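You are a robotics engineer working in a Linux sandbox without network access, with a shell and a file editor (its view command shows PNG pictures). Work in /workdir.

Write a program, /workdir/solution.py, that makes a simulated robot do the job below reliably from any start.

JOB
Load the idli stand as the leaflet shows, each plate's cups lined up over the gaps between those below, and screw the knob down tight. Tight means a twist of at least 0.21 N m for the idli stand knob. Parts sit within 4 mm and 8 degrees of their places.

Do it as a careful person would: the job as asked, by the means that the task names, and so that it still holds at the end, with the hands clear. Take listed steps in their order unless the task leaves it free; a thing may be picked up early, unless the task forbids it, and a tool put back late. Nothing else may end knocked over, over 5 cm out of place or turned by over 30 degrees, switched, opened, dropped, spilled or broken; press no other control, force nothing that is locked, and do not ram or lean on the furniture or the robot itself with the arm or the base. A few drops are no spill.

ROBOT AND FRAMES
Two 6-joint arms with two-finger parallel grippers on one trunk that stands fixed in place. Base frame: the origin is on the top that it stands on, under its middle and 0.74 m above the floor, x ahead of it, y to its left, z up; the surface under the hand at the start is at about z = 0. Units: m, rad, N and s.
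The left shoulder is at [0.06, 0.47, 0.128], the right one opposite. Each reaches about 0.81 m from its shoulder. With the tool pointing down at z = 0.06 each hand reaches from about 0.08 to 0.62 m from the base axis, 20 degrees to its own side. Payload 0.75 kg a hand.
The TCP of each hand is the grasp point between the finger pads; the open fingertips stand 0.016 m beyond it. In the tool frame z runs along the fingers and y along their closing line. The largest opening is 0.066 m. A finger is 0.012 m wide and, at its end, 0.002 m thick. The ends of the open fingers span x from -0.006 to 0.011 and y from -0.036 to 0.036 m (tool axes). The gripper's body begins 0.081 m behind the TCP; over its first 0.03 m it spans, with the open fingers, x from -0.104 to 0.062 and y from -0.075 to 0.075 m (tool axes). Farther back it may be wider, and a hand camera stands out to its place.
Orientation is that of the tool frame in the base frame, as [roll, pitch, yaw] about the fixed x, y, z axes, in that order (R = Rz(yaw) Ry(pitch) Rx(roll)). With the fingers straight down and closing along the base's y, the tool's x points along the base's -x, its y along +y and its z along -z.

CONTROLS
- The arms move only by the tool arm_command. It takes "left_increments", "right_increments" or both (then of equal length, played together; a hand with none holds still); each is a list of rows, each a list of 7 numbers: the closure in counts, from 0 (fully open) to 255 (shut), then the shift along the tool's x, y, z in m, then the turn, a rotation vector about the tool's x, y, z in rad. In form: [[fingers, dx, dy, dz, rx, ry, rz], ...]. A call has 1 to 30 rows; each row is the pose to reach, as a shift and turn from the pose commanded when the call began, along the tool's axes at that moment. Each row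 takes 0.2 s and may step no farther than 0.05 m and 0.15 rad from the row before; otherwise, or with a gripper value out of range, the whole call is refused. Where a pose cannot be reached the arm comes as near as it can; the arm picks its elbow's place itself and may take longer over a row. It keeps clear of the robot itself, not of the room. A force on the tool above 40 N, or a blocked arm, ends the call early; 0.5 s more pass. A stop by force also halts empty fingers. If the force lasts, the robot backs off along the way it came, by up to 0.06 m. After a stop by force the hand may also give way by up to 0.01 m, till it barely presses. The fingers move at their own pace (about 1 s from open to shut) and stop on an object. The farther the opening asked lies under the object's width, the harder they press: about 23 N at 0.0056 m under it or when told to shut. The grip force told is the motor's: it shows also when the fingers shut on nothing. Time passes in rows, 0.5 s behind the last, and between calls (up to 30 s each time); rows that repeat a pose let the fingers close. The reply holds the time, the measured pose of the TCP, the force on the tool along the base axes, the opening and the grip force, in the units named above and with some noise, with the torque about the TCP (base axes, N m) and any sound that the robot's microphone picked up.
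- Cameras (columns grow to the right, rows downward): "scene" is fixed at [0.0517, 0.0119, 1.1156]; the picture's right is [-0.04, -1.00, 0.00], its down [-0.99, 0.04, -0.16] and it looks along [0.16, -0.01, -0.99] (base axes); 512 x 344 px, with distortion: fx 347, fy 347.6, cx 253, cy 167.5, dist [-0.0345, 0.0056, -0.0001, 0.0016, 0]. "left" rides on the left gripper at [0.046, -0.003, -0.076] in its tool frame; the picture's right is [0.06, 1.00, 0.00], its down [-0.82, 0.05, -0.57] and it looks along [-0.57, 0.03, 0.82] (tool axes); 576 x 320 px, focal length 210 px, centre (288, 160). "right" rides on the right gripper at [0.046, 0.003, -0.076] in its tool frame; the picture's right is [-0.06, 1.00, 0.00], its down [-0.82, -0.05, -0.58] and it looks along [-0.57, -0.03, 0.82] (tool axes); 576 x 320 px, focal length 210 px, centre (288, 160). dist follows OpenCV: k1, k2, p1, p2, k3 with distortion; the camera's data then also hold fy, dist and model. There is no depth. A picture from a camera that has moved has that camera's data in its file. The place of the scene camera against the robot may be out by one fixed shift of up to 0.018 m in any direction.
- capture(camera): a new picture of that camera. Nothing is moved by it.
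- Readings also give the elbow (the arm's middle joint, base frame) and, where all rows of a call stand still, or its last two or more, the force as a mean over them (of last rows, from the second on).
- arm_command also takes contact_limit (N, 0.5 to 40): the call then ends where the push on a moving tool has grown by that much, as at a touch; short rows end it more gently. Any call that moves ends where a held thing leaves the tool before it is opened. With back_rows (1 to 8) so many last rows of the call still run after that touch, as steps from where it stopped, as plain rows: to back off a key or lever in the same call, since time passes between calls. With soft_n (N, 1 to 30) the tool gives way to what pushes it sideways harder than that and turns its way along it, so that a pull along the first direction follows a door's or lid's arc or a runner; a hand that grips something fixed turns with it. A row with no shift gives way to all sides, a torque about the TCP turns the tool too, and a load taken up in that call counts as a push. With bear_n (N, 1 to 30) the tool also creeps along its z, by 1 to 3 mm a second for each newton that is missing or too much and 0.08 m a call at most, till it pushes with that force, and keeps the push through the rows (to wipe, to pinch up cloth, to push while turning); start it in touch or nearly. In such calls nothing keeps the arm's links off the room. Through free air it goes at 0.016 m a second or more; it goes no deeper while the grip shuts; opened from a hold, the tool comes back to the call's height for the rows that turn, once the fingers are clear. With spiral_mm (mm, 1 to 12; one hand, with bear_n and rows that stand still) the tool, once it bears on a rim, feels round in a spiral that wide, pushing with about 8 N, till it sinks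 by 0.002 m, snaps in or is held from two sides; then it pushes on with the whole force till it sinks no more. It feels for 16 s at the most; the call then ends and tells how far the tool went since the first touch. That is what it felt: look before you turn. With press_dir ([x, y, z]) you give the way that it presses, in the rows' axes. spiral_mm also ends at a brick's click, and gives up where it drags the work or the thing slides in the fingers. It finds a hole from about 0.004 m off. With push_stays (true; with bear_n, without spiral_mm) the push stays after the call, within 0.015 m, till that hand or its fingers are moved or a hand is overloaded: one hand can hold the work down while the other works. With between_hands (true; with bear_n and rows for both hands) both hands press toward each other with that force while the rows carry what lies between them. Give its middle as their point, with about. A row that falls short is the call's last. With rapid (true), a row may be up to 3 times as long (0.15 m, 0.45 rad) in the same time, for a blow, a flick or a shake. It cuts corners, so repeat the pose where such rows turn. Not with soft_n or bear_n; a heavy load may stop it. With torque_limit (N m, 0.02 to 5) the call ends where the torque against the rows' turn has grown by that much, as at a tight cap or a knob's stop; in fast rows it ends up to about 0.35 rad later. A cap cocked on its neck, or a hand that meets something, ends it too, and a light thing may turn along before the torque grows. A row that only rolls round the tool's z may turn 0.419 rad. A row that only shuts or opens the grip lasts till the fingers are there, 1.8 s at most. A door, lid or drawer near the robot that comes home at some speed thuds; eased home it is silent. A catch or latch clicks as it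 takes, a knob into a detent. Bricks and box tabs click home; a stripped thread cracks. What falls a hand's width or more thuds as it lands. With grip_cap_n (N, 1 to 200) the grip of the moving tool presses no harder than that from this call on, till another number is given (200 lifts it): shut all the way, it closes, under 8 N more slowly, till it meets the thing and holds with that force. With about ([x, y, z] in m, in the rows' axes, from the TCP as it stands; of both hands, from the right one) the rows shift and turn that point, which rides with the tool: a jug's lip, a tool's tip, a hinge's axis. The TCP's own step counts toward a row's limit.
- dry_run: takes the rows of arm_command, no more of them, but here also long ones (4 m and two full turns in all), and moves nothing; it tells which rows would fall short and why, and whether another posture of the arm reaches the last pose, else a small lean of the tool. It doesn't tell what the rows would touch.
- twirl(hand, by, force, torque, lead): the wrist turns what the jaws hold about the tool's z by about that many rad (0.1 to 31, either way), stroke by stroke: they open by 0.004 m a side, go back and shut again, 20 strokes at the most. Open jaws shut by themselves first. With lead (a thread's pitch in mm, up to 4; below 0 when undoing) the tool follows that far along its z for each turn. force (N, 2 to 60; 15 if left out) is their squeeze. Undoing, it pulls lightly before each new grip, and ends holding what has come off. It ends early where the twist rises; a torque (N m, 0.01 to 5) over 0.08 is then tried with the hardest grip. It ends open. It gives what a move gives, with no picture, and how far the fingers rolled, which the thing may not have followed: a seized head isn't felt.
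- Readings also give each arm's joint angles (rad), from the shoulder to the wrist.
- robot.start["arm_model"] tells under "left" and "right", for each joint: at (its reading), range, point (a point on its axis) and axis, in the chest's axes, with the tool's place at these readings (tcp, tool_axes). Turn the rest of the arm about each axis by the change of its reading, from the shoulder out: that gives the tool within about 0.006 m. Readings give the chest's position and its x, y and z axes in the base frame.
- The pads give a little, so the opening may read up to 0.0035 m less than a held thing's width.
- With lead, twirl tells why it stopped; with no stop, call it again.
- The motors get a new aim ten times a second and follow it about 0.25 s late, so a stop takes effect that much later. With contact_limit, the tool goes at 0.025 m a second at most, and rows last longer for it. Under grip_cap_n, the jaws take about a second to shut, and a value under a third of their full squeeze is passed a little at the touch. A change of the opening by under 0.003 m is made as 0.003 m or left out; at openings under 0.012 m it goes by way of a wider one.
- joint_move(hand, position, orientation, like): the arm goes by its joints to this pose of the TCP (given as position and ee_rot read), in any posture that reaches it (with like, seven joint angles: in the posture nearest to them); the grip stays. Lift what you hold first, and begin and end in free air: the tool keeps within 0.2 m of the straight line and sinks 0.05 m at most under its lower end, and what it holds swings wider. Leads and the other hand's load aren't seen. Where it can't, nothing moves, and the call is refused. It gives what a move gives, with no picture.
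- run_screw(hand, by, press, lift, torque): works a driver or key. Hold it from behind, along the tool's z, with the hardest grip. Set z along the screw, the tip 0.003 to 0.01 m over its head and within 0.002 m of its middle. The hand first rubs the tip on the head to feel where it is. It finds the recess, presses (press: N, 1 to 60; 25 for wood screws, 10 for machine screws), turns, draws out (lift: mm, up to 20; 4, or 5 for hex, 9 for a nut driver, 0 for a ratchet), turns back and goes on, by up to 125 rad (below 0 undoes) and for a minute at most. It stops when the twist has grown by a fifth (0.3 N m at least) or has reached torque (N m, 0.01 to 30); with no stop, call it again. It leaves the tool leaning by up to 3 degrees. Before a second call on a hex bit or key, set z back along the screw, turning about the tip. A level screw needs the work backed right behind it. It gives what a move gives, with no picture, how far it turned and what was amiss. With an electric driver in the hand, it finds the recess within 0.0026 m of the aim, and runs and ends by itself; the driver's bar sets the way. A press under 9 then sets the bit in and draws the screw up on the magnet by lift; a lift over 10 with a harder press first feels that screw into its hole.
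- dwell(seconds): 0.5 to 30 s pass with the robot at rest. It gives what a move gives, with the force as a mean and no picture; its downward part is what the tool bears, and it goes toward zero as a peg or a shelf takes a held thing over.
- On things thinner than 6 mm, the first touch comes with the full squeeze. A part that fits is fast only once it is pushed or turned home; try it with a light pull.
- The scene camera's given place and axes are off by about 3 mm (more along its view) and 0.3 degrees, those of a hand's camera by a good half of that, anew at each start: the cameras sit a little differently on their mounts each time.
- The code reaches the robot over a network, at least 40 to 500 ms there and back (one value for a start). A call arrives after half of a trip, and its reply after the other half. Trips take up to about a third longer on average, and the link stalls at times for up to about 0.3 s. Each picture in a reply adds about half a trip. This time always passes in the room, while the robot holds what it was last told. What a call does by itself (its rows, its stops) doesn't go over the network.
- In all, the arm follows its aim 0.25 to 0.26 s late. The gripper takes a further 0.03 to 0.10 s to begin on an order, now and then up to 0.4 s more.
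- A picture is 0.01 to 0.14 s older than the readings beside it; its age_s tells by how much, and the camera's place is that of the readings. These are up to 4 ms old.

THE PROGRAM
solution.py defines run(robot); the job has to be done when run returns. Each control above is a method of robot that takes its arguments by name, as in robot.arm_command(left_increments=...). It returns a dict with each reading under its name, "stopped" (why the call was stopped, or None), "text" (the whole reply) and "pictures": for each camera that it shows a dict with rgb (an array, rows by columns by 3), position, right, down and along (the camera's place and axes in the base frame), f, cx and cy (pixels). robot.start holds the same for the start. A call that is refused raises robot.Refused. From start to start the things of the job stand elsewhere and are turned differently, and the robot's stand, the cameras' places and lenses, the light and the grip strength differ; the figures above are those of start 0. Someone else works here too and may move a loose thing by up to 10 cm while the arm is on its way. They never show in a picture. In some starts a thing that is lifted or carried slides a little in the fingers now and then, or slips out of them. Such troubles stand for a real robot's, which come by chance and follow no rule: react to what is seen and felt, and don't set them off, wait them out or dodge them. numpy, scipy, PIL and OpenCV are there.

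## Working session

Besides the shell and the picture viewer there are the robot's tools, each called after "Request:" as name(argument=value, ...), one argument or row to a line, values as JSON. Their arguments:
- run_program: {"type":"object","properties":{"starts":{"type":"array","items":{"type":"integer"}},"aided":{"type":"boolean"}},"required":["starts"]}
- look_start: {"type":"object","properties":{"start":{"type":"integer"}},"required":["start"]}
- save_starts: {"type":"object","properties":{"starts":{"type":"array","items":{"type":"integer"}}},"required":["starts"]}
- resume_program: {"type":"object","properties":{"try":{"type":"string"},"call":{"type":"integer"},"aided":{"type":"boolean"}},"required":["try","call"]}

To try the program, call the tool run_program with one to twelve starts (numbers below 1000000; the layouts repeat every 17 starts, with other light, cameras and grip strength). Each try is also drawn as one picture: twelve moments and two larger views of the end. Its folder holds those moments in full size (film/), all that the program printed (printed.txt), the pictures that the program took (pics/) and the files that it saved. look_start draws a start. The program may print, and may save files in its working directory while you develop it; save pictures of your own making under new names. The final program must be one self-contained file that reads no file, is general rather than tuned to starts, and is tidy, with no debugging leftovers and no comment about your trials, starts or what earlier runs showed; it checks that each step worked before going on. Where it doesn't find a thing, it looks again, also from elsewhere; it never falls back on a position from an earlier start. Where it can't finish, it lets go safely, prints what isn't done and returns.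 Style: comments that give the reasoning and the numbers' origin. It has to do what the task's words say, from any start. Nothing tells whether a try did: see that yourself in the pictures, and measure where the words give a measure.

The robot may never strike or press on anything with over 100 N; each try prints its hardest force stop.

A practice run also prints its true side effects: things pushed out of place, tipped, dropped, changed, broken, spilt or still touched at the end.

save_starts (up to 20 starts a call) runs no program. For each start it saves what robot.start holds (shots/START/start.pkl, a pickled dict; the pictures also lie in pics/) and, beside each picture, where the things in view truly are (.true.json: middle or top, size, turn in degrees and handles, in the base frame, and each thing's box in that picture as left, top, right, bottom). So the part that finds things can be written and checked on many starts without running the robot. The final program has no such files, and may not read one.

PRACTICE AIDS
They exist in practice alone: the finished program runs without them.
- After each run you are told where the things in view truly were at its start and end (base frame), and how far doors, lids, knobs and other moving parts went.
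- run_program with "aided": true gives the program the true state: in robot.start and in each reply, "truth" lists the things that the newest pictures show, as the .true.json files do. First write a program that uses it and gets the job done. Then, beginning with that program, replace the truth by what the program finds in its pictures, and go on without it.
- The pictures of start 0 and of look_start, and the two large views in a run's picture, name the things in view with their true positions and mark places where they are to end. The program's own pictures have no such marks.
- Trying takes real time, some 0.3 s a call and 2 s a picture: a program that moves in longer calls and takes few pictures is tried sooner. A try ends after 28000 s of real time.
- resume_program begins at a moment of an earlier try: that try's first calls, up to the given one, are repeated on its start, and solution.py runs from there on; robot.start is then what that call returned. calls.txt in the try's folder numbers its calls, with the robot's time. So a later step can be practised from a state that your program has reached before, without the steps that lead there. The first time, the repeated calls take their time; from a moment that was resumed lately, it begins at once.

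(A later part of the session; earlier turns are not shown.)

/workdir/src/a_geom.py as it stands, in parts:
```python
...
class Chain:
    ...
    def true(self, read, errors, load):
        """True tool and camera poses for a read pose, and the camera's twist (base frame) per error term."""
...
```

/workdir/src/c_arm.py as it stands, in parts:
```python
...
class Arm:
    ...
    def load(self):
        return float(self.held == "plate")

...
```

View /workdir/start0/pics/000_scene.png

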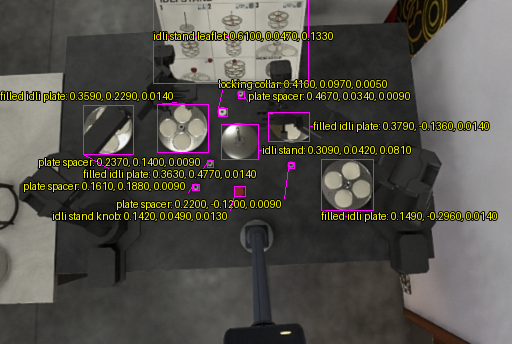

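```bash
cd /workdir; sed -n 96,153p runs/012_start16/trace.txt | cut -c1-220; cat dev/ov.py dev/lib.py; sed -n 100,140p runs/012_start16/calls.txt | cut -c1-200
```

```text
[88 162] best_grasp plate 1 1.18 left 285
[88 162] PICK left plate [402.13 193.18   0.02] heading 285
[89 163]  move r [314.99 -82.91 225.  ] miss [ 0.93 -0.91 -0.78] q [ 0.86  0.24  1.45  0.31  1.04 -0.73]
[91 172]  move r [ 300. -560.  260.] miss [-0.81  1.35  4.65] q [-0.64 -0.45  1.94  0.36  1.28 -0.83]
[92 173]  move l [299.64 560.05 260.9 ] miss [ 0.93 -0.79 -3.82] q [ 0.34 -0.33  1.8  -0.02  1.39  0.04]
[93 180]  move l [401.58 195.23 225.  ] miss [ 1.26  0.61 -0.04] q [-0.5   0.2   1.49 -0.47  1.09  1.06]
[94 183]  move l [401.58 195.23  79.06] miss [ 0.83 -0.13  1.87] q [-0.5   0.36  1.8  -0.68  0.68  1.37]
[95 183]  look l dtool [-1.13 -0.07 -0.5 ] [ 0.18  0.11 -0.01] drel [-1.1  -0.13] seen pl pl sp missed 
[96 184]   step l z 56.1 miss [ 1.34 -0.28  1.91] [-0.06 -0.28 -0.06] F [ 2.6 -1.8  6.8] w 33.9
[97 185]   step l z 46.1 miss [0.81 0.03 0.54] [-0.09 -0.26  0.01] F [ 1.5 -1.   7. ] w 33.9
[98 185]  look l dtool [ 0.03 -0.1  -0.19] [ 0.02  0.02 -0.01] drel [ 0.04 -0.11] seen pl missed 
[99 187]   step l z 40.1 miss [0.47 0.2  0.05] [-0.09 -0.13  0.04] F [ 2.4 -0.4  5.9] w 33.9
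[100 188]   step l z 36.6 miss [-0.47  0.58 -0.44] [-0.   -0.01  0.02] F [0.4 2.  6.3] w 33.9
[101 189]   step l z 34.1 miss [0.1  0.35 0.27] [-0.11 -0.13  0.19] F [-5.8  4.3  4.2] w 33.9
[102 190]  fingers l 0.0 w 19.9 f 24.8
[103 192]   step l z 46.3 miss [-1.67  0.78 -3.3 ] [ 0.3   0.08 -0.22] F [  4.7  -3.4 -10.7] w 19.9
[104 193]  move l [401.87 195.72  76.34] miss [-1.83  2.09 -4.87] q [-0.5   0.37  1.81 -0.69  0.67  1.4 ]
[105 193]  look l dtool [ 0.01 -0.04  0.01] [ 0.   -0.01  0.  ] drel [ 0.02 -0.04] seen sp missed 
[105 193]  grip plate d [ 1.27  0.47 -0.97] [-0.31 -0.05 -0.47] support 0.77 n 166 in tool [16.76  0.9  31.15] axis [-0.53  0.   -0.85] w 19.9
[106 196]  move l [401.87 195.72 225.  ] miss [-0.24  0.93 -4.93] q [-0.5   0.2   1.5  -0.47  1.09  1.06]
[106 196] MOUNT 1
[107 199]  move l [298.71 109.2  225.  ] miss [ 1.71  0.3  -1.93] q [-0.87  0.13  1.57 -0.33  0.96  0.7 ]
[108 199]  look l dtool [0. 0. 0.] [0. 0. 0.] drel [0. 0.] seen  missed 
[108 199]  grip plate d [-0.07  0.04  0.07] [ 0.13 -0.11  0.1 ] support 0.80 n 168 in tool [16.77  0.83 31.06] axis [-0.53 -0.   -0.85] w 19.9
[109 202]  move l [322.86   1.89 225.  ] miss [ 1.4   1.54 -3.77] q [-0.99  0.47  1.14 -0.24  1.04  0.54]
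[110 203]   step l z 202.2 miss [ 0.64  0.01 -2.17] [ 0.46  0.15 -0.13] F [ 0.9 -1.6  4.4] w 19.9
[111 203]  look l dtool [0. 0. 0.] [0. 0. 0.] drel [0. 0.] seen  missed 
[111 203]  grip plate d [ 0.02  0.06 -0.  ] [ 0.03  0.01 -0.01] support 0.83 n 168 in tool [16.81  0.87 31.04] axis [-0.53 -0.   -0.85] w 19.9
[112 204]   step l z 196.2 miss [ 0.29 -0.25 -2.49] [ 0.25  0.24 -0.12] F [  8.7 -12.1   2.6] w 19.9
[113 206]   step l z 192.2 miss [ 0.56 -0.26 -0.48] [ 0.09  0.03 -0.08] F [  8.6 -12.4   2.1] w 19.9
[114 207]   step l z 189.2 miss [ 0.32  0.34 -0.99] [ 0.09  0.03 -0.1 ] F [  9.4 -13.8   2.5] w 19.9
[115 208]   step l z 186.2 miss [ 0.4  -0.18  1.72] [-0.12 -0.13 -0.07] F [  7.5 -11.2   1.8] w 19.9
[116 209]   step l z 186.2 miss [-0.01  0.43  0.52] [-0.02 -0.03 -0.08] F [  8.5 -11.5   2.3] w 19.9
[117 210]   step l z 183.2 miss [ 1.22 -0.08 -0.79] [-0.34 -0.25  0.01] F [-1.8  3.4  3.2] w 19.9
[118 211]   step l z 179.2 miss [ 1.51  0.34 -0.28] [-0.01 -0.12  0.06] F [ 3.1 -3.5  5.2] w 19.9
[119 213]   step l z 174.2 miss [ 1.47  0.44 -1.08] [0.14 0.04 0.18] F [ 2.6 -1.1  5.5] w 19.9
[120 214]   step l z 166.2 miss [1.39 0.63 0.23] [ 0.08 -0.06  0.32] F [ 3.4 -2.3  5.6] w 19.2
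[121 215]   step l z 156.2 miss [1.48 0.72 0.92] [-0.02 -0.2   0.25] F [ 3.7 -2.   5.5] w 19.2
[122 216]   step l z 146.2 miss [ 1.17  0.72 -0.49] [ 0.07 -0.04  0.28] F [ 3.9 -2.5  4.9] w 19.2
[123 217]   step l z 136.2 miss [ 0.95  0.72 -0.2 ] [ 0.02 -0.08  0.1 ] F [ 2.5 -2.5  4.7] w 19.2
[124 219]   step l z 126.2 miss [1.07 0.61 0.01] [ 0.24 -0.09  0.15] F [ 3.9 -1.4  4.5] w 19.2
[125 220]   step l z 116.2 miss [ 1.04  0.8  -0.2 ] [ 0.12 -0.14  0.13] F [ 3.9 -0.7  6. ] w 19.2
[126 221]   step l z 106.2 miss [ 1.14 -0.    0.49] [ 0.18 -0.12 -0.08] F [ 3.8 -0.9  5.9] w 19.2
[127 222]   step l z 96.2 miss [0.86 0.75 0.19] [-0.29 -0.25  0.21] F [ 6.  -2.2  5.2] w 19.2
[128 223]   step l z 86.2 miss [ 0.46  0.48 -0.95] [-0.09  0.13 -0.03] F [3.3 0.  4.7] w 19.2
[129 224]   step l z 76.2 miss [ 0.26  0.08 -0.86] [ 0.06  0.26 -0.24] F [ 2.6 -1.1  5. ] w 19.2
[130 226]   step l z 66.2 miss [ 0.    0.82 -0.82] [-0.21 -0.1   0.26] F [ 3.7 -1.7  5.4] w 19.2
[131 227]   step l z 55.2 miss [0.1  0.42 0.26] [-0.12  0.03  0.17] F [1.5 2.1 4. ] w 19.2
[132 228]   step l z 52.2 miss [ 0.18  0.62 -0.73] [0.04 0.15 0.27] F [0.8 1.8 3.7] w 19.2
[133 230]  fingers l 0.034 w 34.3 f 0.1
[134 231]  move l [320.51   1.04  76.19] miss [ 0.    1.63 -5.15] q [-0.99  0.59  1.46 -0.37  0.6   0.71]
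[135 233]  fingers l 0.066 w 66.1 f 0.0
[136 233]  look l dtool [-0.19 -0.13  0.35] [-0.05 -0.   -0.05] drel [0.69 0.38] seen pl co st missed pl*
[137 236]  move l [320.51   1.04 225.  ] miss [-0.34  1.   -4.07] q [-0.99  0.46  1.14 -0.26  1.03  0.55]
[138 238]  move l [302.95  79.09 225.  ] miss [ 0.25 -0.11  0.6 ] q [-0.91  0.21  1.47 -0.32  0.97  0.66]
[139 238]  look l dtool [-0.15  0.13  0.04] [-0.02 -0.02  0.11] drel [-0.06  0.45] seen pl kn co st pl* missed 
[139 238] STATE plate [219.7  335.42   0.  ] 23.1 | plate [ 178.76 -294.21    0.01] 82.2 | plate [ 387.73 -201.69   -0.04] 74.9 | stand [323.24  -0.82   0.04] 0.0 | knob [ 209.62 -139.05    0.01] 0.0 | collar [157.67 -54
[139 238] TRUTH stand [0.32, -0.004] [0.0, 0.162] y81.0 t0 | spacer [0.242, 0.121] [0.0, 0.017] y31.0 t0 | plate [0.319, -0.004] [0.017, 0.044] y81.0 t0 | spacer [0.2, 0.18] [0.0, 0.017] y20.0 t0 | plate [0.382, -0.206] 
import sys,glob,cv2,numpy as np
run=sys.argv[1]; lo,hi=int(sys.argv[2]),int(sys.argv[3]); nc=int(sys.argv[4]) if len(sys.argv)>4 else 2
fs=[f for f in sorted(glob.glob(f'/workdir/runs/{run}/ov/*.jpg')) if lo<=int(f[-8:-4])<=hi]
ims=[cv2.imread(f) for f in fs]; sc=min(1,1730/nc/ims[0].shape[1])
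ims=[cv2.resize(i,None,fx=sc,fy=sc,interpolation=cv2.INTER_AREA) for i in ims]
while len(ims)%nc: ims.append(ims[0]*0)
cv2.imwrite('/workdir/v/a.png',np.vstack([np.hstack(ims[i:i+nc]) for i in range(0,len(ims),nc)])); print(len(fs))
import pickle,glob,sys,time
for f in sorted(glob.glob('/workdir/src/[a-y]_*.py')): exec(open(f).read())
np.set_printoptions(precision=2, suppress=True, linewidth=200)
KIND={'idli stand':'stand','plate spacer':'spacer','filled idli plate':'plate','locking collar':'collar','idli stand knob':'knob'}
def draw(view,rgb,contours,sc=1.5,label=''):
    im=rgb[:,:,::-1].copy(); 
    edge=cv2.morphologyEx(view.free,cv2.MORPH_GRADIENT,np.ones((2,2),np.uint8))>0; im[edge]=(255,128,0)
    im=cv2.resize(im,None,fx=sc,fy=sc,interpolation=cv2.INTER_CUBIC)
    for c,col in contours:
        if len(c.rows):
            for u in c.lay(np.zeros(6))[0]: cv2.circle(im,tuple(np.round(((u+.5)*sc-.5)*8).astype(int)),6,col,-1,cv2.LINE_AA,3)
    im=np.ascontiguousarray(im[::-1,::-1]); cv2.putText(im,label,(5,15),0,.5,(0,255,255)); return im
def sheet(ims,nc,path='/workdir/v/a.png'):
    ims=list(ims)
    while len(ims)%nc: ims.append(ims[0]*0)
    cv2.imwrite(path,np.vstack([np.hstack(ims[i:i+nc]) for i in range(0,len(ims),nc)]))
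100 187.8 s arm_command
101 189.0 s arm_command
102 190.5 s arm_command
103 191.7 s arm_command
104 193.1 s arm_command
105 193.2 s capture
106 196.1 s arm_command
107 199.0 s arm_command
108 199.1 s capture
109 201.6 s arm_command
110 203.0 s arm_command
111 203.1 s capture
112 204.3 s arm_command
113 205.5 s arm_command
114 206.7 s arm_command
115 207.9 s arm_command
116 209.1 s arm_command
117 210.2 s arm_command
118 211.4 s arm_command
119 212.6 s arm_command
120 213.8 s arm_command
121 215.0 s arm_command
122 216.2 s arm_command
123 217.4 s arm_command
124 218.6 s arm_command
125 219.8 s arm_command
126 220.9 s arm_command
127 222.1 s arm_command
128 223.3 s arm_command
129 224.5 s arm_command
130 225.7 s arm_command
131 226.9 s arm_command
132 228.0 s arm_command
133 229.6 s arm_command
134 231.0 s arm_command
135 232.6 s arm_command
136 232.7 s capture
137 235.5 s arm_command
138 237.5 s arm_command
139 237.6 s capture
140 239.0 s arm_command
```

```bash
cd /workdir; python dev/ov.py 012_start16 105 139 2
```

```text
5
```

View /workdir/v/a.png

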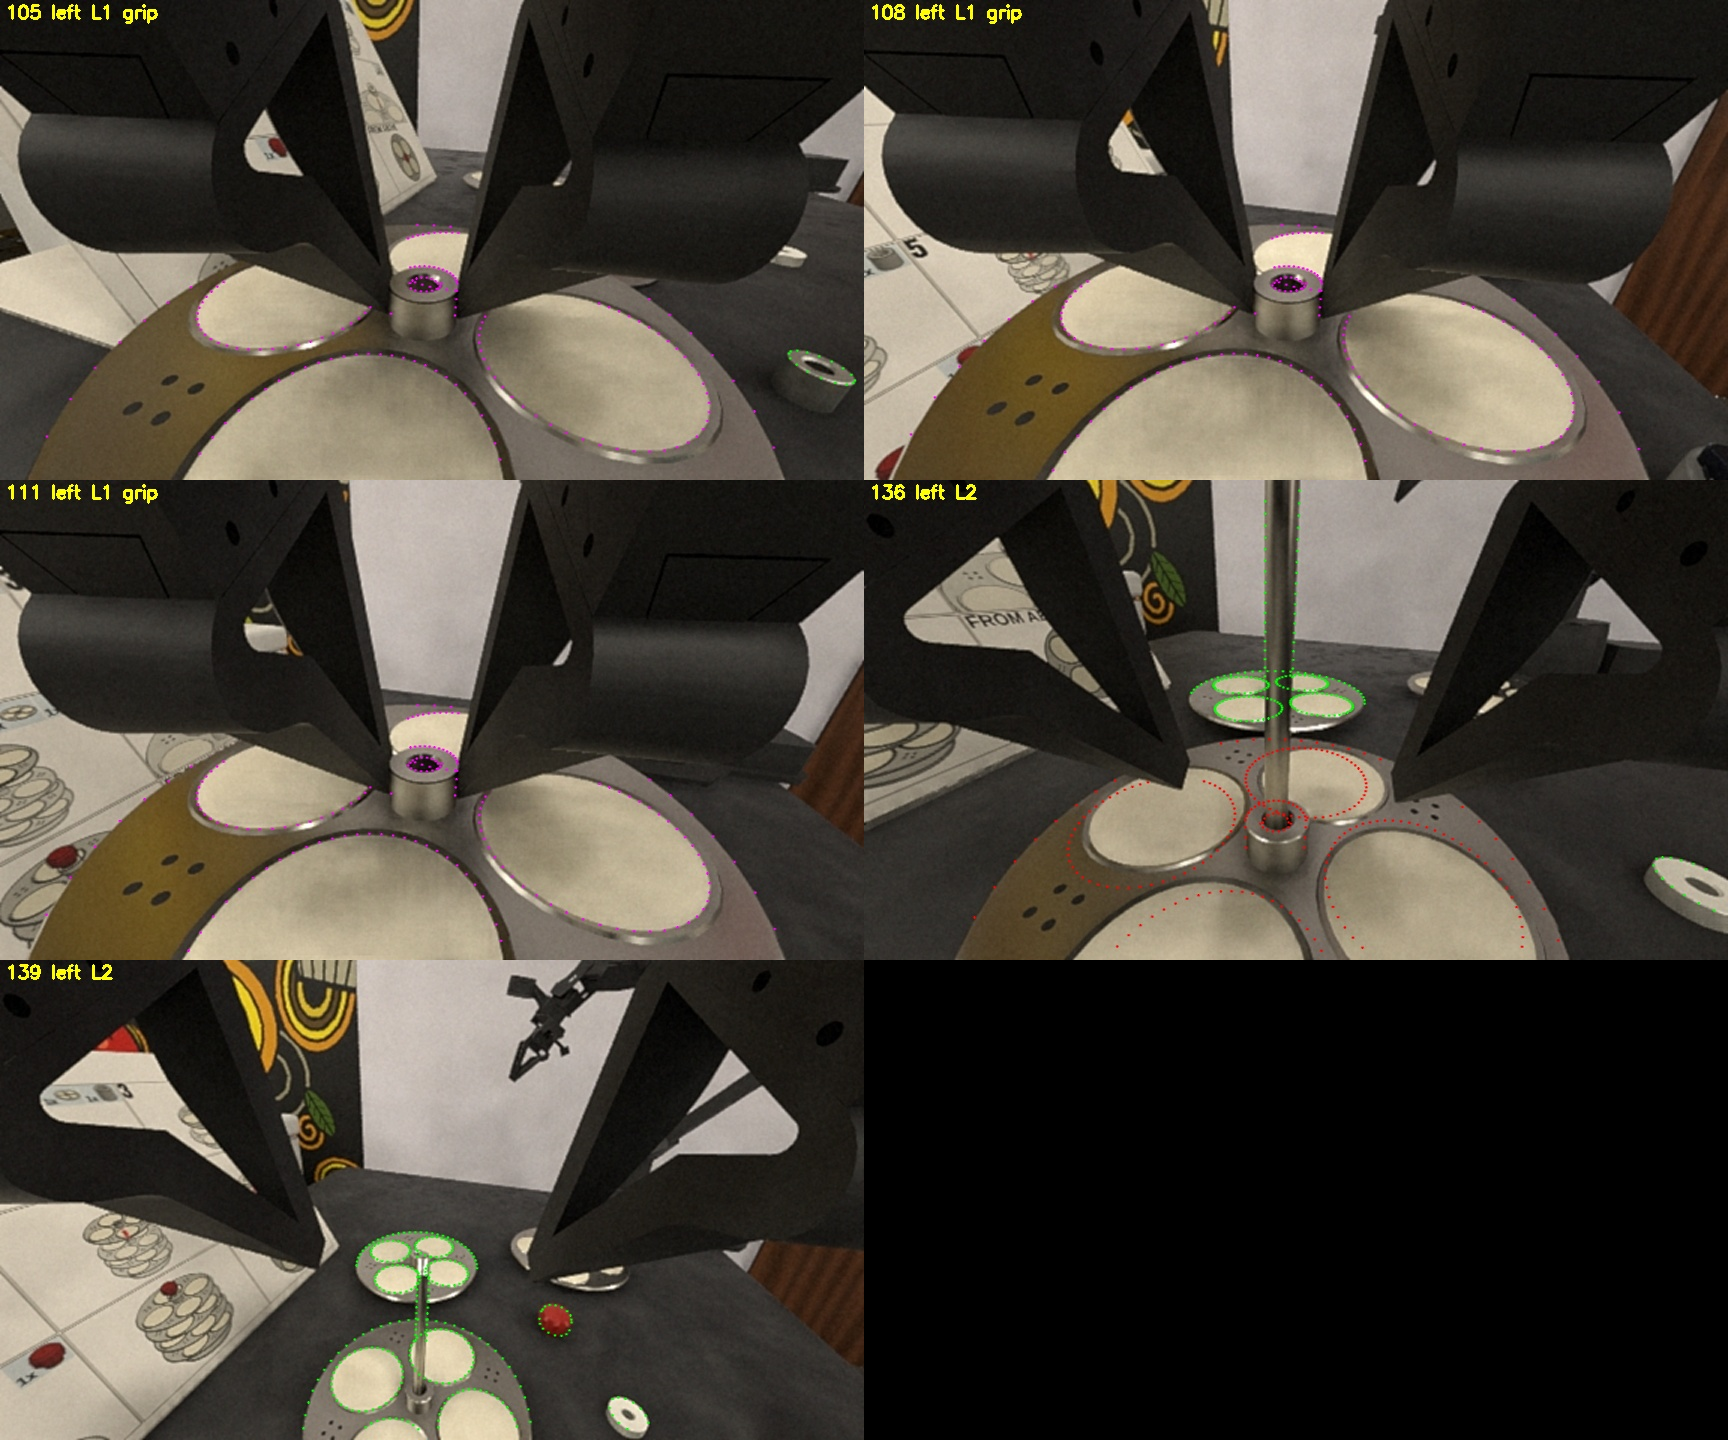

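```bash
cd /workdir; cat > dev/tr.py <<'E'
import pickle,sys
R=pickle.load(open(f'/workdir/runs/{sys.argv[1]}/rec.pkl','rb'))
lo,hi=int(sys.argv[2]),int(sys.argv[3])
for n in range(lo,hi+1):
    name,kw,o=R[n]
    if isinstance(o,str): print(n,name,o); continue
    T=[t for t in o.get('truth',[]) if abs(t['centre'][0]-float(sys.argv[4]))<.02 and abs(t['centre'][1]-float(sys.argv[5]))<.02]
    print(n,name,' | '.join(f"{t['name'].split()[-1]} {t['centre']} y{t['yaw']} t{t['tilt']}" for t in T))
E
python dev/tr.py 012_start16 108 140 0.32 0; python - <<'E'
import pickle
R=pickle.load(open('/workdir/runs/012_start16/rec.pkl','rb'))
print(R[120][2]['text']); print(R[119][2]['text']); print(R[136][2]['truth'])
E
```

```text
108 capture stand [0.321, -0.004, 0.081] y-99.0 t0 | spacer [0.321, -0.005, 0.021] y21.0 t0
109 arm_command stand [0.321, -0.004, 0.081] y-99.0 t0 | plate [0.32, -0.002, 0.2] y-90.0 t1 | spacer [0.321, -0.005, 0.021] y21.0 t0
110 arm_command stand [0.321, -0.004, 0.081] y-99.0 t0 | plate [0.319, -0.004, 0.179] y-91.0 t1 | spacer [0.321, -0.005, 0.021] y21.0 t0
111 capture stand [0.321, -0.004, 0.081] y-99.0 t0 | plate [0.319, -0.004, 0.179] y-91.0 t1 | spacer [0.321, -0.005, 0.021] y21.0 t0
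112 arm_command stand [0.321, -0.004, 0.081] y-99.0 t0 | plate [0.319, -0.004, 0.173] y-91.0 t0 | spacer [0.321, -0.005, 0.021] y21.0 t0
113 arm_command stand [0.321, -0.004, 0.081] y-99.0 t0 | plate [0.319, -0.004, 0.171] y-91.0 t0 | spacer [0.321, -0.005, 0.021] y21.0 t0
114 arm_command stand [0.321, -0.004, 0.081] y-99.0 t0 | plate [0.319, -0.003, 0.168] y-91.0 t0 | spacer [0.321, -0.005, 0.021] y21.0 t0
115 arm_command stand [0.321, -0.004, 0.081] y-99.0 t0 | plate [0.319, -0.004, 0.167] y-91.0 t0 | spacer [0.321, -0.005, 0.021] y21.0 t0
116 arm_command stand [0.321, -0.004, 0.081] y-99.0 t0 | plate [0.319, -0.003, 0.166] y-91.0 t0 | spacer [0.321, -0.005, 0.021] y21.0 t0
117 arm_command stand [0.321, -0.004, 0.081] y-99.0 t0 | plate [0.32, -0.004, 0.162] y-91.0 t0 | spacer [0.321, -0.005, 0.021] y21.0 t0
118 arm_command stand [0.321, -0.004, 0.081] y-99.0 t0 | plate [0.32, -0.004, 0.158] y-91.0 t0 | spacer [0.321, -0.005, 0.021] y21.0 t0
119 arm_command stand [0.321, -0.004, 0.081] y-99.0 t0 | plate [0.32, -0.004, 0.153] y-92.0 t0 | spacer [0.321, -0.005, 0.021] y21.0 t0
120 arm_command stand [0.321, -0.004, 0.081] y-99.0 t0 | plate [0.32, -0.004, 0.146] y-99.0 t0 | spacer [0.321, -0.005, 0.021] y21.0 t0
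121 arm_command stand [0.321, -0.004, 0.081] y-99.0 t0 | plate [0.32, -0.004, 0.136] y-99.0 t0 | spacer [0.321, -0.005, 0.021] y21.0 t0
122 arm_command stand [0.321, -0.004, 0.081] y-99.0 t0 | plate [0.32, -0.004, 0.125] y-99.0 t0 | spacer [0.321, -0.005, 0.021] y21.0 t0
123 arm_command stand [0.321, -0.004, 0.081] y-99.0 t0 | plate [0.32, -0.004, 0.115] y-99.0 t0 | spacer [0.321, -0.005, 0.021] y21.0 t0
124 arm_command stand [0.321, -0.004, 0.081] y-99.0 t0 | plate [0.32, -0.004, 0.105] y-99.0 t0 | spacer [0.321, -0.005, 0.021] y21.0 t0
125 arm_command stand [0.321, -0.004, 0.081] y-99.0 t0 | plate [0.32, -0.004, 0.095] y-99.0 t0 | spacer [0.321, -0.005, 0.021] y21.0 t0
126 arm_command stand [0.321, -0.004, 0.081] y-99.0 t0 | plate [0.32, -0.005, 0.086] y-100.0 t0 | spacer [0.321, -0.005, 0.021] y21.0 t0
127 arm_command stand [0.321, -0.004, 0.081] y-99.0 t0 | plate [0.32, -0.004, 0.076] y-99.0 t1 | spacer [0.321, -0.005, 0.021] y21.0 t0
128 arm_command stand [0.32, -0.004, 0.081] y-99.0 t0 | plate [0.319, -0.005, 0.065] y-100.0 t0 | spacer [0.32, -0.005, 0.021] y21.0 t0
129 arm_command stand [0.32, -0.004, 0.081] y-99.0 t0 | plate [0.319, -0.005, 0.054] y-100.0 t0 | spacer [0.32, -0.005, 0.021] y21.0 t0
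130 arm_command stand [0.32, -0.004, 0.081] y-99.0 t0 | plate [0.319, -0.004, 0.045] y-99.0 t1 | spacer [0.32, -0.005, 0.021] y21.0 t0
131 arm_command stand [0.32, -0.004, 0.081] y-99.0 t0 | plate [0.319, -0.005, 0.035] y-99.0 t1 | spacer [0.32, -0.005, 0.021] y21.0 t0
132 arm_command stand [0.32, -0.004, 0.081] y-99.0 t0 | plate [0.319, -0.004, 0.031] y-99.0 t0 | spacer [0.32, -0.005, 0.021] y21.0 t0
133 arm_command stand [0.32, -0.004, 0.081] y-99.0 t0 | plate [0.319, -0.004, 0.031] y-99.0 t0 | spacer [0.32, -0.005, 0.021] y21.0 t0
134 arm_command stand [0.32, -0.004, 0.081] y-99.0 t0 | plate [0.319, -0.004, 0.031] y-99.0 t0 | spacer [0.32, -0.005, 0.021] y21.0 t0
135 arm_command stand [0.32, -0.004, 0.081] y-99.0 t0 | plate [0.319, -0.004, 0.031] y-99.0 t0 | spacer [0.32, -0.005, 0.021] y21.0 t0
136 capture stand [0.32, -0.004, 0.081] y-99.0 t0 | plate [0.319, -0.004, 0.031] y-99.0 t0 | spacer [0.32, -0.005, 0.021] y21.0 t0
137 arm_command stand [0.32, -0.004, 0.081] y-99.0 t0 | plate [0.319, -0.004, 0.031] y-99.0 t0 | spacer [0.32, -0.005, 0.021] y21.0 t0
138 arm_command stand [0.32, -0.004, 0.081] y-99.0 t0 | plate [0.319, -0.004, 0.031] y-99.0 t0 | spacer [0.32, -0.005, 0.021] y21.0 t0
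139 capture stand [0.32, -0.004, 0.081] y-99.0 t0 | plate [0.319, -0.004, 0.031] y-99.0 t0 | spacer [0.32, -0.005, 0.021] y21.0 t0
140 arm_command stand [0.32, -0.004, 0.081] y-99.0 t0 | plate [0.319, -0.004, 0.031] y-99.0 t0 | spacer [0.32, -0.005, 0.021] y21.0 t0
time: 213.8
left_position: [0.3209, 0.0011, 0.1673]
left_ee_rot: [3.101, 0.565, 1.683]
left_contact_force: [3.4, -2.3, 5.6]
left_mean force: [3.2, -2.52, 5.39]
left_ft_torque: [0.4, 0.14, -0.14]
left_width: 0.0192
left_finger_force: 24.7
left_joint angles: [0.984, 0.29, 0.0, 1.492, 0.281, 0.85, -0.593]
left_elbow: [0.139, 0.3509, 0.3989]
right_position: [0.2892, -0.557, 0.2558]
right_ee_rot: [-3.117, 0.525, -2.983]
right_contact_force: [1.7, -1.2, 1.1]
right_mean force: [1.91, -1.59, 0.67]
right_ft_torque: [-0.04, -0.02, -0.07]
right_width: 0.0655
right_finger_force: 0.1
right_joint angles: [-0.644, -0.658, 0.0, 2.14, 0.365, 1.279, -0.834]
right_elbow: [-0.0491, -0.3881, 0.402]
left joints allow a turn about the tool's z of: [2.443, -3.665]
chest position: [0.0001, -0.0001, 0.128]
chest axes: [[1.0, 0.0, 0.0], [0.0, 1.0, 0.0], [0.0, 0.0, 1.0]]
time: 212.6
left_position: [0.3209, 0.0009, 0.174]
left_ee_rot: [3.103, 0.564, 1.681]
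left_contact_force: [2.6, -1.1, 5.5]
left_mean force: [2.9, -2.42, 4.77]
left_ft_torque: [0.43, 0.17, -0.12]
left_width: 0.0199
left_finger_force: 25.5
left_joint angles: [0.984, 0.288, 0.0, 1.471, 0.278, 0.876, -0.588]
left_elbow: [0.1389, 0.3518, 0.399]
right_position: [0.2892, -0.557, 0.2557]
right_ee_rot: [-3.117, 0.525, -2.983]
right_contact_force: [2.6, -1.4, 0.2]
right_mean force: [2.22, -1.56, 0.54]
right_ft_torque: [-0.02, 0.02, -0.02]
right_width: 0.0655
right_finger_force: 0.1
right_joint angles: [-0.644, -0.658, 0.0, 2.14, 0.365, 1.279, -0.834]
right_elbow: [-0.0491, -0.3881, 0.402]
left joints allow a turn about the tool's z of: [2.443, -3.665]
chest position: [0.0001, -0.0001, 0.128]
chest axes: [[1.0, 0.0, 0.0], [0.0, 1.0, 0.0], [0.0, 0.0, 1.0]]
[{'name': 'idli stand', 'centre': [0.32, -0.004, 0.081], 'size': [0.12, 0.12, 0.162], 'yaw': -99.0, 'tilt': 0, 'foot_top_z': [0.0, 0.162]}, {'name': 'plate spacer', 'centre': [0.242, 0.121, 0.009], 'size': [0.019, 0.019, 0.017], 'yaw': 31.0, 'tilt': 0, 'foot_top_z': [0.0, 0.017]}, {'name': 'filled idli plate', 'centre': [0.319, -0.004, 0.031], 'size': [0.166, 0.166, 0.027], 'yaw': -99.0, 'tilt': 0, 'foot_top_z': [0.017, 0.044]}, {'name': 'plate spacer', 'centre': [0.2, 0.18, 0.009], 'size': [0.019, 0.019, 0.017], 'yaw': 110.0, 'tilt': 0, 'foot_top_z': [0.0, 0.017]}, {'name': 'filled idli plate', 'centre': [0.382, -0.206, 0.014], 'size': [0.166, 0.166, 0.027], 'yaw': -106.0, 'tilt': 0, 'foot_top_z': [0.0, 0.027]}, {'name': 'plate spacer', 'centre': [0.32, -0.005, 0.021], 'size': [0.019, 0.019, 0.017], 'yaw': 21.0, 'tilt': 0, 'foot_top_z': [0.012, 0.029]}, {'name': 'filled idli plate', 'centre': [0.22, 0.333, 0.014], 'size': [0.166, 0.166, 0.027], 'yaw': -67.0, 'tilt': 0, 'foot_top_z': [0.0, 0.027]}, {'name': 'plate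 spacer', 'centre': [0.183, 0.092, 0.009], 'size': [0.019, 0.019, 0.017], 'yaw': -110.0, 'tilt': 0, 'foot_top_z': [0.0, 0.017]}, {'name': 'filled idli plate', 'centre': [0.173, -0.296, 0.014], 'size': [0.166, 0.166, 0.027], 'yaw': -98.0, 'tilt': 0, 'foot_top_z': [0.0, 0.027]}, {'name': 'locking collar', 'centre': [0.154, -0.057, 0.005], 'size': [0.028, 0.028, 0.009], 'yaw': 0.0, 'tilt': 0, 'foot_top_z': [0.0, 0.009]}, {'name': 'idli stand knob', 'centre': [0.205, -0.143, 0.013], 'size': [0.033, 0.033, 0.026], 'yaw': -94.0, 'tilt': 0, 'foot_top_z': [0.0, 0.026]}, {'name': 'idli stand leaflet', 'centre': [0.609, -0.01, 0.133], 'size': [0.42, 0.193, 0.265], 'yaw': -90.0, 'tilt': 0, 'foot_top_z': [0.0, 0.265]}]
```

```bash
cd /workdir; python - <<'E'
import pickle,cv2,numpy as np,json,glob
R=pickle.load(open('/workdir/runs/012_start16/rec.pkl','rb'))
def im(n):
    p=list(R[n][2]['pictures'].values())[0]; return cv2.imdecode(p['rgb'],1)[::-1,::-1,::-1]
caps=[n for n in range(1,len(R)) if R[n][0]=='capture']; print(caps)
def crop(n,x,y,w,h,s): return cv2.resize(im(n)[y:y+h,x:x+w],None,fx=s,fy=s,interpolation=cv2.INTER_CUBIC)
a=crop(136,235,0,80,270,4); b=crop(98,225,100,120,135,8); c=crop(111,245,140,80,135,8)
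cv2.imwrite('v/a.png',np.hstack([a,b,c]))
for s in range(17):
    for f in glob.glob(f'shots/{s}/**/*scene*.true.json',recursive=True):
        T=json.load(open(f)); T=T if isinstance(T,list) else T.get('things',T)
        print(s,[(t['yaw']) for t in T if t['name']=='idli stand'])
E
```

```text
[9, 11, 13, 15, 17, 19, 23, 25, 27, 29, 31, 33, 42, 45, 52, 55, 58, 85, 88, 95, 98, 105, 108, 111, 136, 139, 145, 148, 155, 158, 161, 185, 188, 196, 199, 206, 209, 212, 234, 237, 245, 248, 255, 258, 261, 288, 291, 299, 302, 309, 312, 315, 333, 336, 344, 348, 355, 358, 361, 377, 380, 386, 390, 397, 400, 403, 418, 421, 429, 432, 439, 442, 445, 460, 463, 470, 473, 480, 484, 487]
0 [-92.0]
1 [86.0]
2 [-90.0]
3 [-90.0]
4 [-83.0]
5 [-93.0]
6 [171.0]
7 [-99.0]
8 [-91.0]
9 [-165.0]
10 [-83.0]
11 [-88.0]
12 [-89.0]
13 [-90.0]
14 [-84.0]
15 [-95.0]
16 [-99.0]
```

View /workdir/v/a.png

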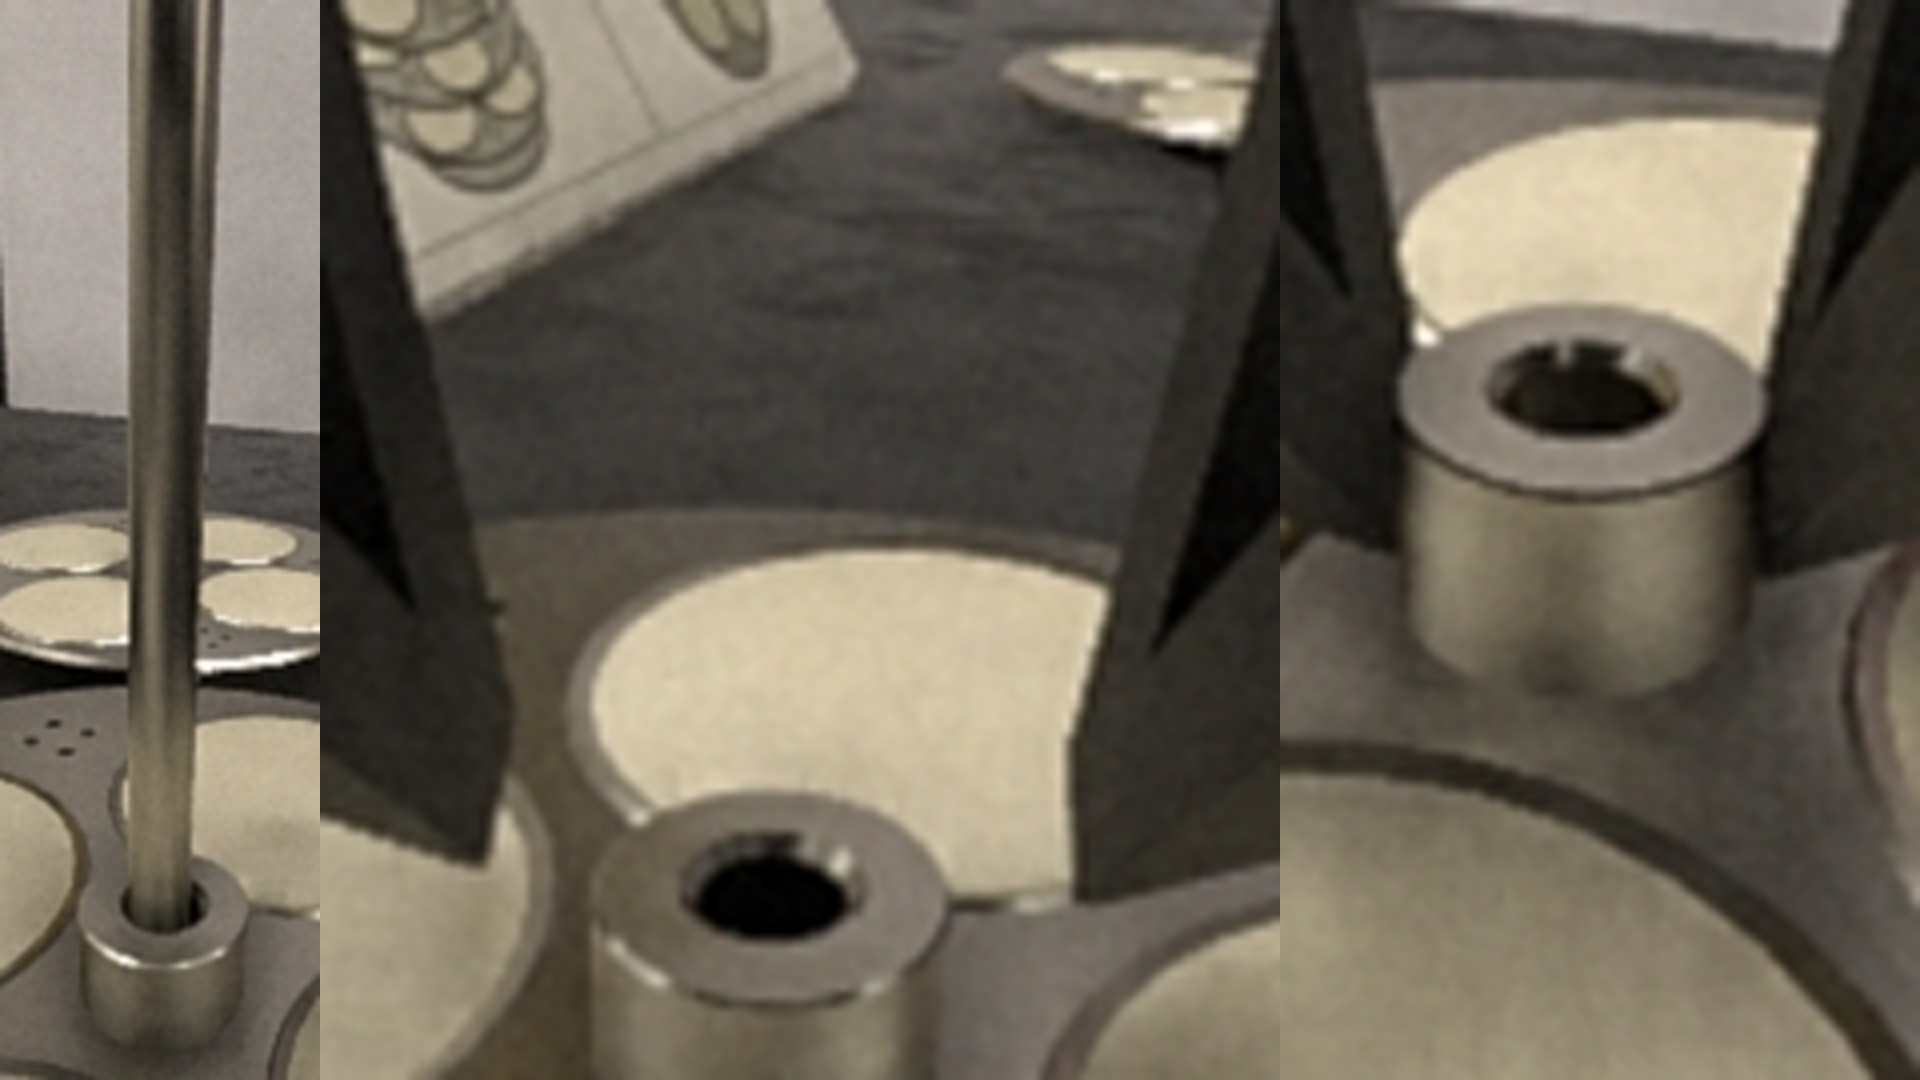

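```bash
cd /workdir; python - <<'E'
import pickle
R=pickle.load(open('/workdir/runs/012_start16/rec.pkl','rb'))
for lo,hi,side in((58,84,'right'),(161,184,'left'),(212,233,'right'),(261,287,'left'),(315,332,'right'),(361,376,'left'),(403,417,'left'),(445,459,'right')):
    out=[]
    for n in range(lo,hi):
        name,kw,o=R[n]
        if name!='arm_command': continue
        T=[t for t in o['truth'] if abs(t['centre'][0]-.32)<.02 and abs(t['centre'][1])<.02 and 'idli stand'!=t['name']]
        t=max(T,key=lambda t:t['centre'][2]) if T else None
        if t: out.append(f"{t['foot_top_z'][0]*1e3:.0f}:{t['yaw']:.0f}/{o[side+'_width']*1e3:.1f}")
    print(t['name'],' '.join(out))
E
grep -n "fingers . 0.0 " runs/012_start16/trace.txt
```

```text
plate spacer 170:26/17.5 168:26/17.5 166:26/17.5 162:26/17.5 161:26/17.5 161:26/17.5 157:26/17.5 156:26/17.5 150:26/17.5 143:26/17.5 133:26/17.5 124:26/17.5 113:26/17.5 103:26/17.5 92:26/17.5 83:25/17.5 72:26/17.5 61:26/17.5 53:25/17.5 43:25/17.5 32:25/17.5 22:25/17.5 19:25/17.5 12:21/32.5 12:21/32.5
plate spacer 171:105/16.8 167:105/16.8 165:105/16.8 161:105/16.8 160:105/16.8 157:105/16.8 156:105/16.8 152:105/16.8 143:105/16.8 134:105/16.8 123:105/16.8 112:105/16.8 103:105/16.8 93:105/16.8 83:105/16.8 72:105/16.8 63:105/16.8 53:105/16.8 46:106/16.8 45:105/16.8 44:105/32.9 44:105/32.9
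filled idli plate 155:-54/19.2 153:-54/19.2 154:-54/19.2 151:-54/19.2 149:-54/19.2 142:-54/19.2 139:-54/19.2 132:-54/19.2 131:-54/19.2 122:-54/19.2 111:-54/19.2 101:-54/19.2 91:-54/19.2 82:-54/19.2 71:-54/19.2 61:-54/19.2 54:-54/19.2 49:-54/19.2 49:-54/34.3 49:-54/34.3
plate spacer 173:-59/17.8 169:-59/17.8 166:-59/17.8 164:-59/17.8 164:-59/17.8 164:-59/17.8 165:-59/17.8 166:-59/17.8 166:-59/17.8 162:-59/17.8 161:-59/17.8 156:-59/17.8 150:-59/17.8 144:-59/17.8 144:-59/17.8 133:-59/17.8 122:-59/17.8 112:-59/17.8 102:-59/17.8 93:-59/17.8 81:-59/17.8 80:-59/17.8 77:-59/17.8 76:-57/32.9 76:-57/32.9
filled idli plate 157:-9/20.3 154:-9/20.3 154:-9/20.3 148:-9/20.3 146:-9/20.3 144:-9/20.3 140:-9/20.3 131:-9/20.3 121:-9/20.3 110:-9/20.3 100:-9/20.3 91:-9/20.3 85:-9/20.3 83:-9/20.3 81:-9/34.3 81:-9/34.3
plate spacer 171:70/17.8 168:70/17.8 166:69/17.8 163:70/17.8 161:70/17.8 156:70/17.8 151:70/17.8 143:70/17.8 132:70/17.8 122:70/17.8 113:70/17.8 110:70/17.8 108:70/32.9 108:70/32.9
filled idli plate 158:-144/20.6 154:-144/20.6 154:-144/20.6 151:-144/20.6 145:-144/20.6 144:-144/20.6 140:-144/20.6 132:-144/20.6 120:-144/20.6 117:-144/20.6 116:-144/20.6 113:-144/33.6 113:-144/33.6
locking collar 172:15/26.9 169:15/26.9 166:15/26.9 162:15/26.9 160:15/26.9 157:15/26.9 152:15/26.9 148:15/26.9 148:15/26.9 146:15/26.9 145:15/26.9 140:17/43.0 140:17/43.0
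50:[49 112]  fingers r 0.0 w 17.5 f 25.6
110:[102 190]  fingers l 0.0 w 19.9 f 24.8
168:[152 256]  fingers l 0.0 w 16.8 f 24.9
225:[203 336]  fingers r 0.0 w 19.2 f 25.6
280:[252 411]  fingers l 0.0 w 17.8 f 25.3
340:[306 494]  fingers r 0.0 w 20.3 f 24.8
392:[352 566]  fingers l 0.0 w 17.8 f 24.4
442:[394 624]  fingers l 0.0 w 20.6 f 24.6
490:[436 693]  fingers r 0.0 w 26.9 f 25.1
538:[477 754]  fingers r 0.0 w 31.1 f 25.4
```

```bash
cd /workdir; cp solution.py dev/sol_012.py; cat > solution.py <<'E'
import numpy as np
def run(robot):
    def show(tag,r):
        T=r.get('truth',[])
        s=' | '.join(f"{t['name'].split()[-1]} {t['centre'][:2]} {t['foot_top_z'][0]} y{t['yaw']} t{t['tilt']}" for t in T if t['name'] in('idli stand','idli stand knob','locking collar') or (t['name']=='filled idli plate' and t['centre'][2]>.12))
        print(tag,r['time'],r['right_position'],r['right_contact_force'],r['right_ft_torque'],r['right_width'],r['right_joint angles'][-1],r['stopped'],s)
    print(list(robot.start))
    for k in range(5):
        r=robot.arm_command(right_increments=[[255,0,0,0.0015,0,0,0]]*3); show('down',r)
    for k in range(3):
        r=robot.twirl(hand='right',by=6.3,force=15,torque=0.3,lead=1.25); show('twirl',r)
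        print([l for l in r['text'].split('\n') if not l.startswith(('left','right_','chest'))])
        r=robot.capture(camera='right')
E
```

```text
(no output)
```

Request:
resume_program(
  try="runs/012_start16",
  call=490,
  aided=true,
)

```text
start 16: the program ran to its end; ended at 897 s after 11 calls; force stops 0; side effects: none; picture: runs/013_start16/film.png
truly, at the start (base frame, m): idli stand middle [0.322, -0.003, 0.081], turned -99.0 degrees; plate spacer middle [0.242, 0.121, 0.009], turned 31.0 degrees; filled idli plate middle [0.4, 0.189, 0.014], turned -87.0 degrees; plate spacer middle [0.2, 0.18, 0.009], turned 110.0 degrees; filled idli plate middle [0.382, -0.206, 0.014], turned -106.0 degrees; plate spacer middle [0.445, -0.053, 0.009], turned 11.0 degrees; filled idli plate middle [0.22, 0.333, 0.014], turned -67.0 degrees; plate spacer middle [0.183, 0.092, 0.009], turned -110.0 degrees; filled idli plate middle [0.173, -0.296, 0.014], turned -98.0 degrees; locking collar middle [0.154, -0.057, 0.005], turned 0.0 degrees; idli stand knob middle [0.205, -0.143, 0.013], turned -94.0 degrees; idli stand leaflet middle [0.609, -0.01, 0.133], turned -90.0 degrees
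truly, at the end (base frame, m): idli stand middle [0.319, -0.005, 0.081], turned -99.0 degrees; filled idli plate middle [0.318, -0.005, 0.031], turned -99.0 degrees; filled idli plate middle [0.319, -0.006, 0.063], turned -54.0 degrees; plate spacer middle [0.319, -0.005, 0.021], turned 21.0 degrees; filled idli plate middle [0.319, -0.005, 0.126], turned -143.0 degrees; filled idli plate middle [0.319, -0.005, 0.095], turned -10.0 degrees; locking collar middle [0.318, -0.005, 0.144], turned -1.0 degrees; idli stand knob middle [0.319, -0.005, 0.169], turned -83.0 degrees; idli stand leaflet middle [0.609, -0.01, 0.133], turned -90.0 degrees
31, -0.01, 0.1791] [15.8, 30.3, 8.4] [-0.38, 0.31, -0.01] 0.0311 -0.037 None stand [0.319, -0.005] 0.0 y-99.0 t0 | plate [0.318, -0.005] 0.113 y-144.0 t0 | collar [0.319, -0.005] 0.14 y17.0 t0 | knob [0.32, -0.004] 0.164 y66.0 t0
down 779.4 [0.3227, -0.0108, 0.1758] [17.9, 31.9, 9.2] [-0.38, 0.33, -0.05] 0.0311 -0.037 None stand [0.319, -0.005] 0.0 y-99.0 t0 | plate [0.318, -0.005] 0.113 y-144.0 t0 | collar [0.319, -0.005] 0.14 y17.0 t0 | knob [0.319, -0.005] 0.161 y66.0 t0
down 780.5 [0.3231, -0.0107, 0.1748] [17.6, 32.4, 9.0] [-0.38, 0.27, -0.03] 0.0311 -0.037 None stand [0.319, -0.005] 0.0 y-99.0 t0 | plate [0.318, -0.005] 0.113 y-144.0 t0 | collar [0.319, -0.005] 0.14 y17.0 t0 | knob [0.319, -0.005] 0.16 y66.0 t0
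down 781.7 [0.3231, -0.0104, 0.1725] [17.7, 32.6, 8.2] [-0.38, 0.27, 0.02] 0.0311 -0.037 None stand [0.319, -0.005] 0.0 y-99.0 t0 | plate [0.318, -0.005] 0.113 y-144.0 t0 | collar [0.319, -0.005] 0.14 y17.0 t0 | knob [0.319, -0.005] 0.157 y66.0 t0
down 782.9 [0.3231, -0.0103, 0.1727] [15.6, 29.0, 8.4] [-0.43, 0.23, -0.08] 0.0311 -0.037 None stand [0.319, -0.005] 0.0 y-99.0 t0 | plate [0.319, -0.005] 0.113 y-144.0 t0 | collar [0.319, -0.005] 0.14 y17.0 t0 | knob [0.319, -0.005] 0.158 y66.0 t0
twirl 817.5 [0.3253, -0.007, 0.1426] [-12.1, -18.7, -3.3] [0.37, -0.36, -0.02] 0.0241 3.058 the arm has no room for the strokes stand [0.319, -0.005] 0.0 y-99.0 t0 | plate [0.319, -0.005] 0.113 y-143.0 t0 | collar [0.319, -0.006] 0.14 y8.0 t2 | knob [0.319, -0.005] 0.156 y-83.0 t0
['time: 817.5', 'fingers rolled: 2.67', 'strokes: 5', 'stopped: the arm has no room for the strokes']
twirl 844.5 [0.3252, -0.0075, 0.1409] [-0.4, 1.2, -1.0] [-0.15, -0.04, -0.04] 0.0234 3.058 the arm has no room for the strokes stand [0.319, -0.005] 0.0 y-99.0 t0 | plate [0.319, -0.005] 0.113 y-143.0 t0 | collar [0.319, -0.006] 0.14 y3.0 t1 | knob [0.319, -0.005] 0.156 y-83.0 t0
['time: 844.5', 'fingers rolled: 0.052', 'strokes: 3', 'stopped: the arm has no room for the strokes']
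twirl 897.3 [0.3265, -0.0083, 0.2146] [-4.9, -8.3, -2.9] [0.3, -0.21, -0.01] 0.0661 3.058 the force on the tool changed by as much as was asked; the commanded pose is now the measured one stand [0.319, -0.005] 0.0 y-99.0 t0 | plate [0.319, -0.005] 0.113 y-143.0 t0 | collar [0.318, -0.005] 0.14 y-1.0 t0 | knob [0.319, -0.005] 0.156 y-83.0 t0
['time: 897.3', 'stopped: the force on the tool changed by as much as was asked; the commanded pose is now the measured one', 'fingers rolled: 0.035', 'strokes: 2']
```

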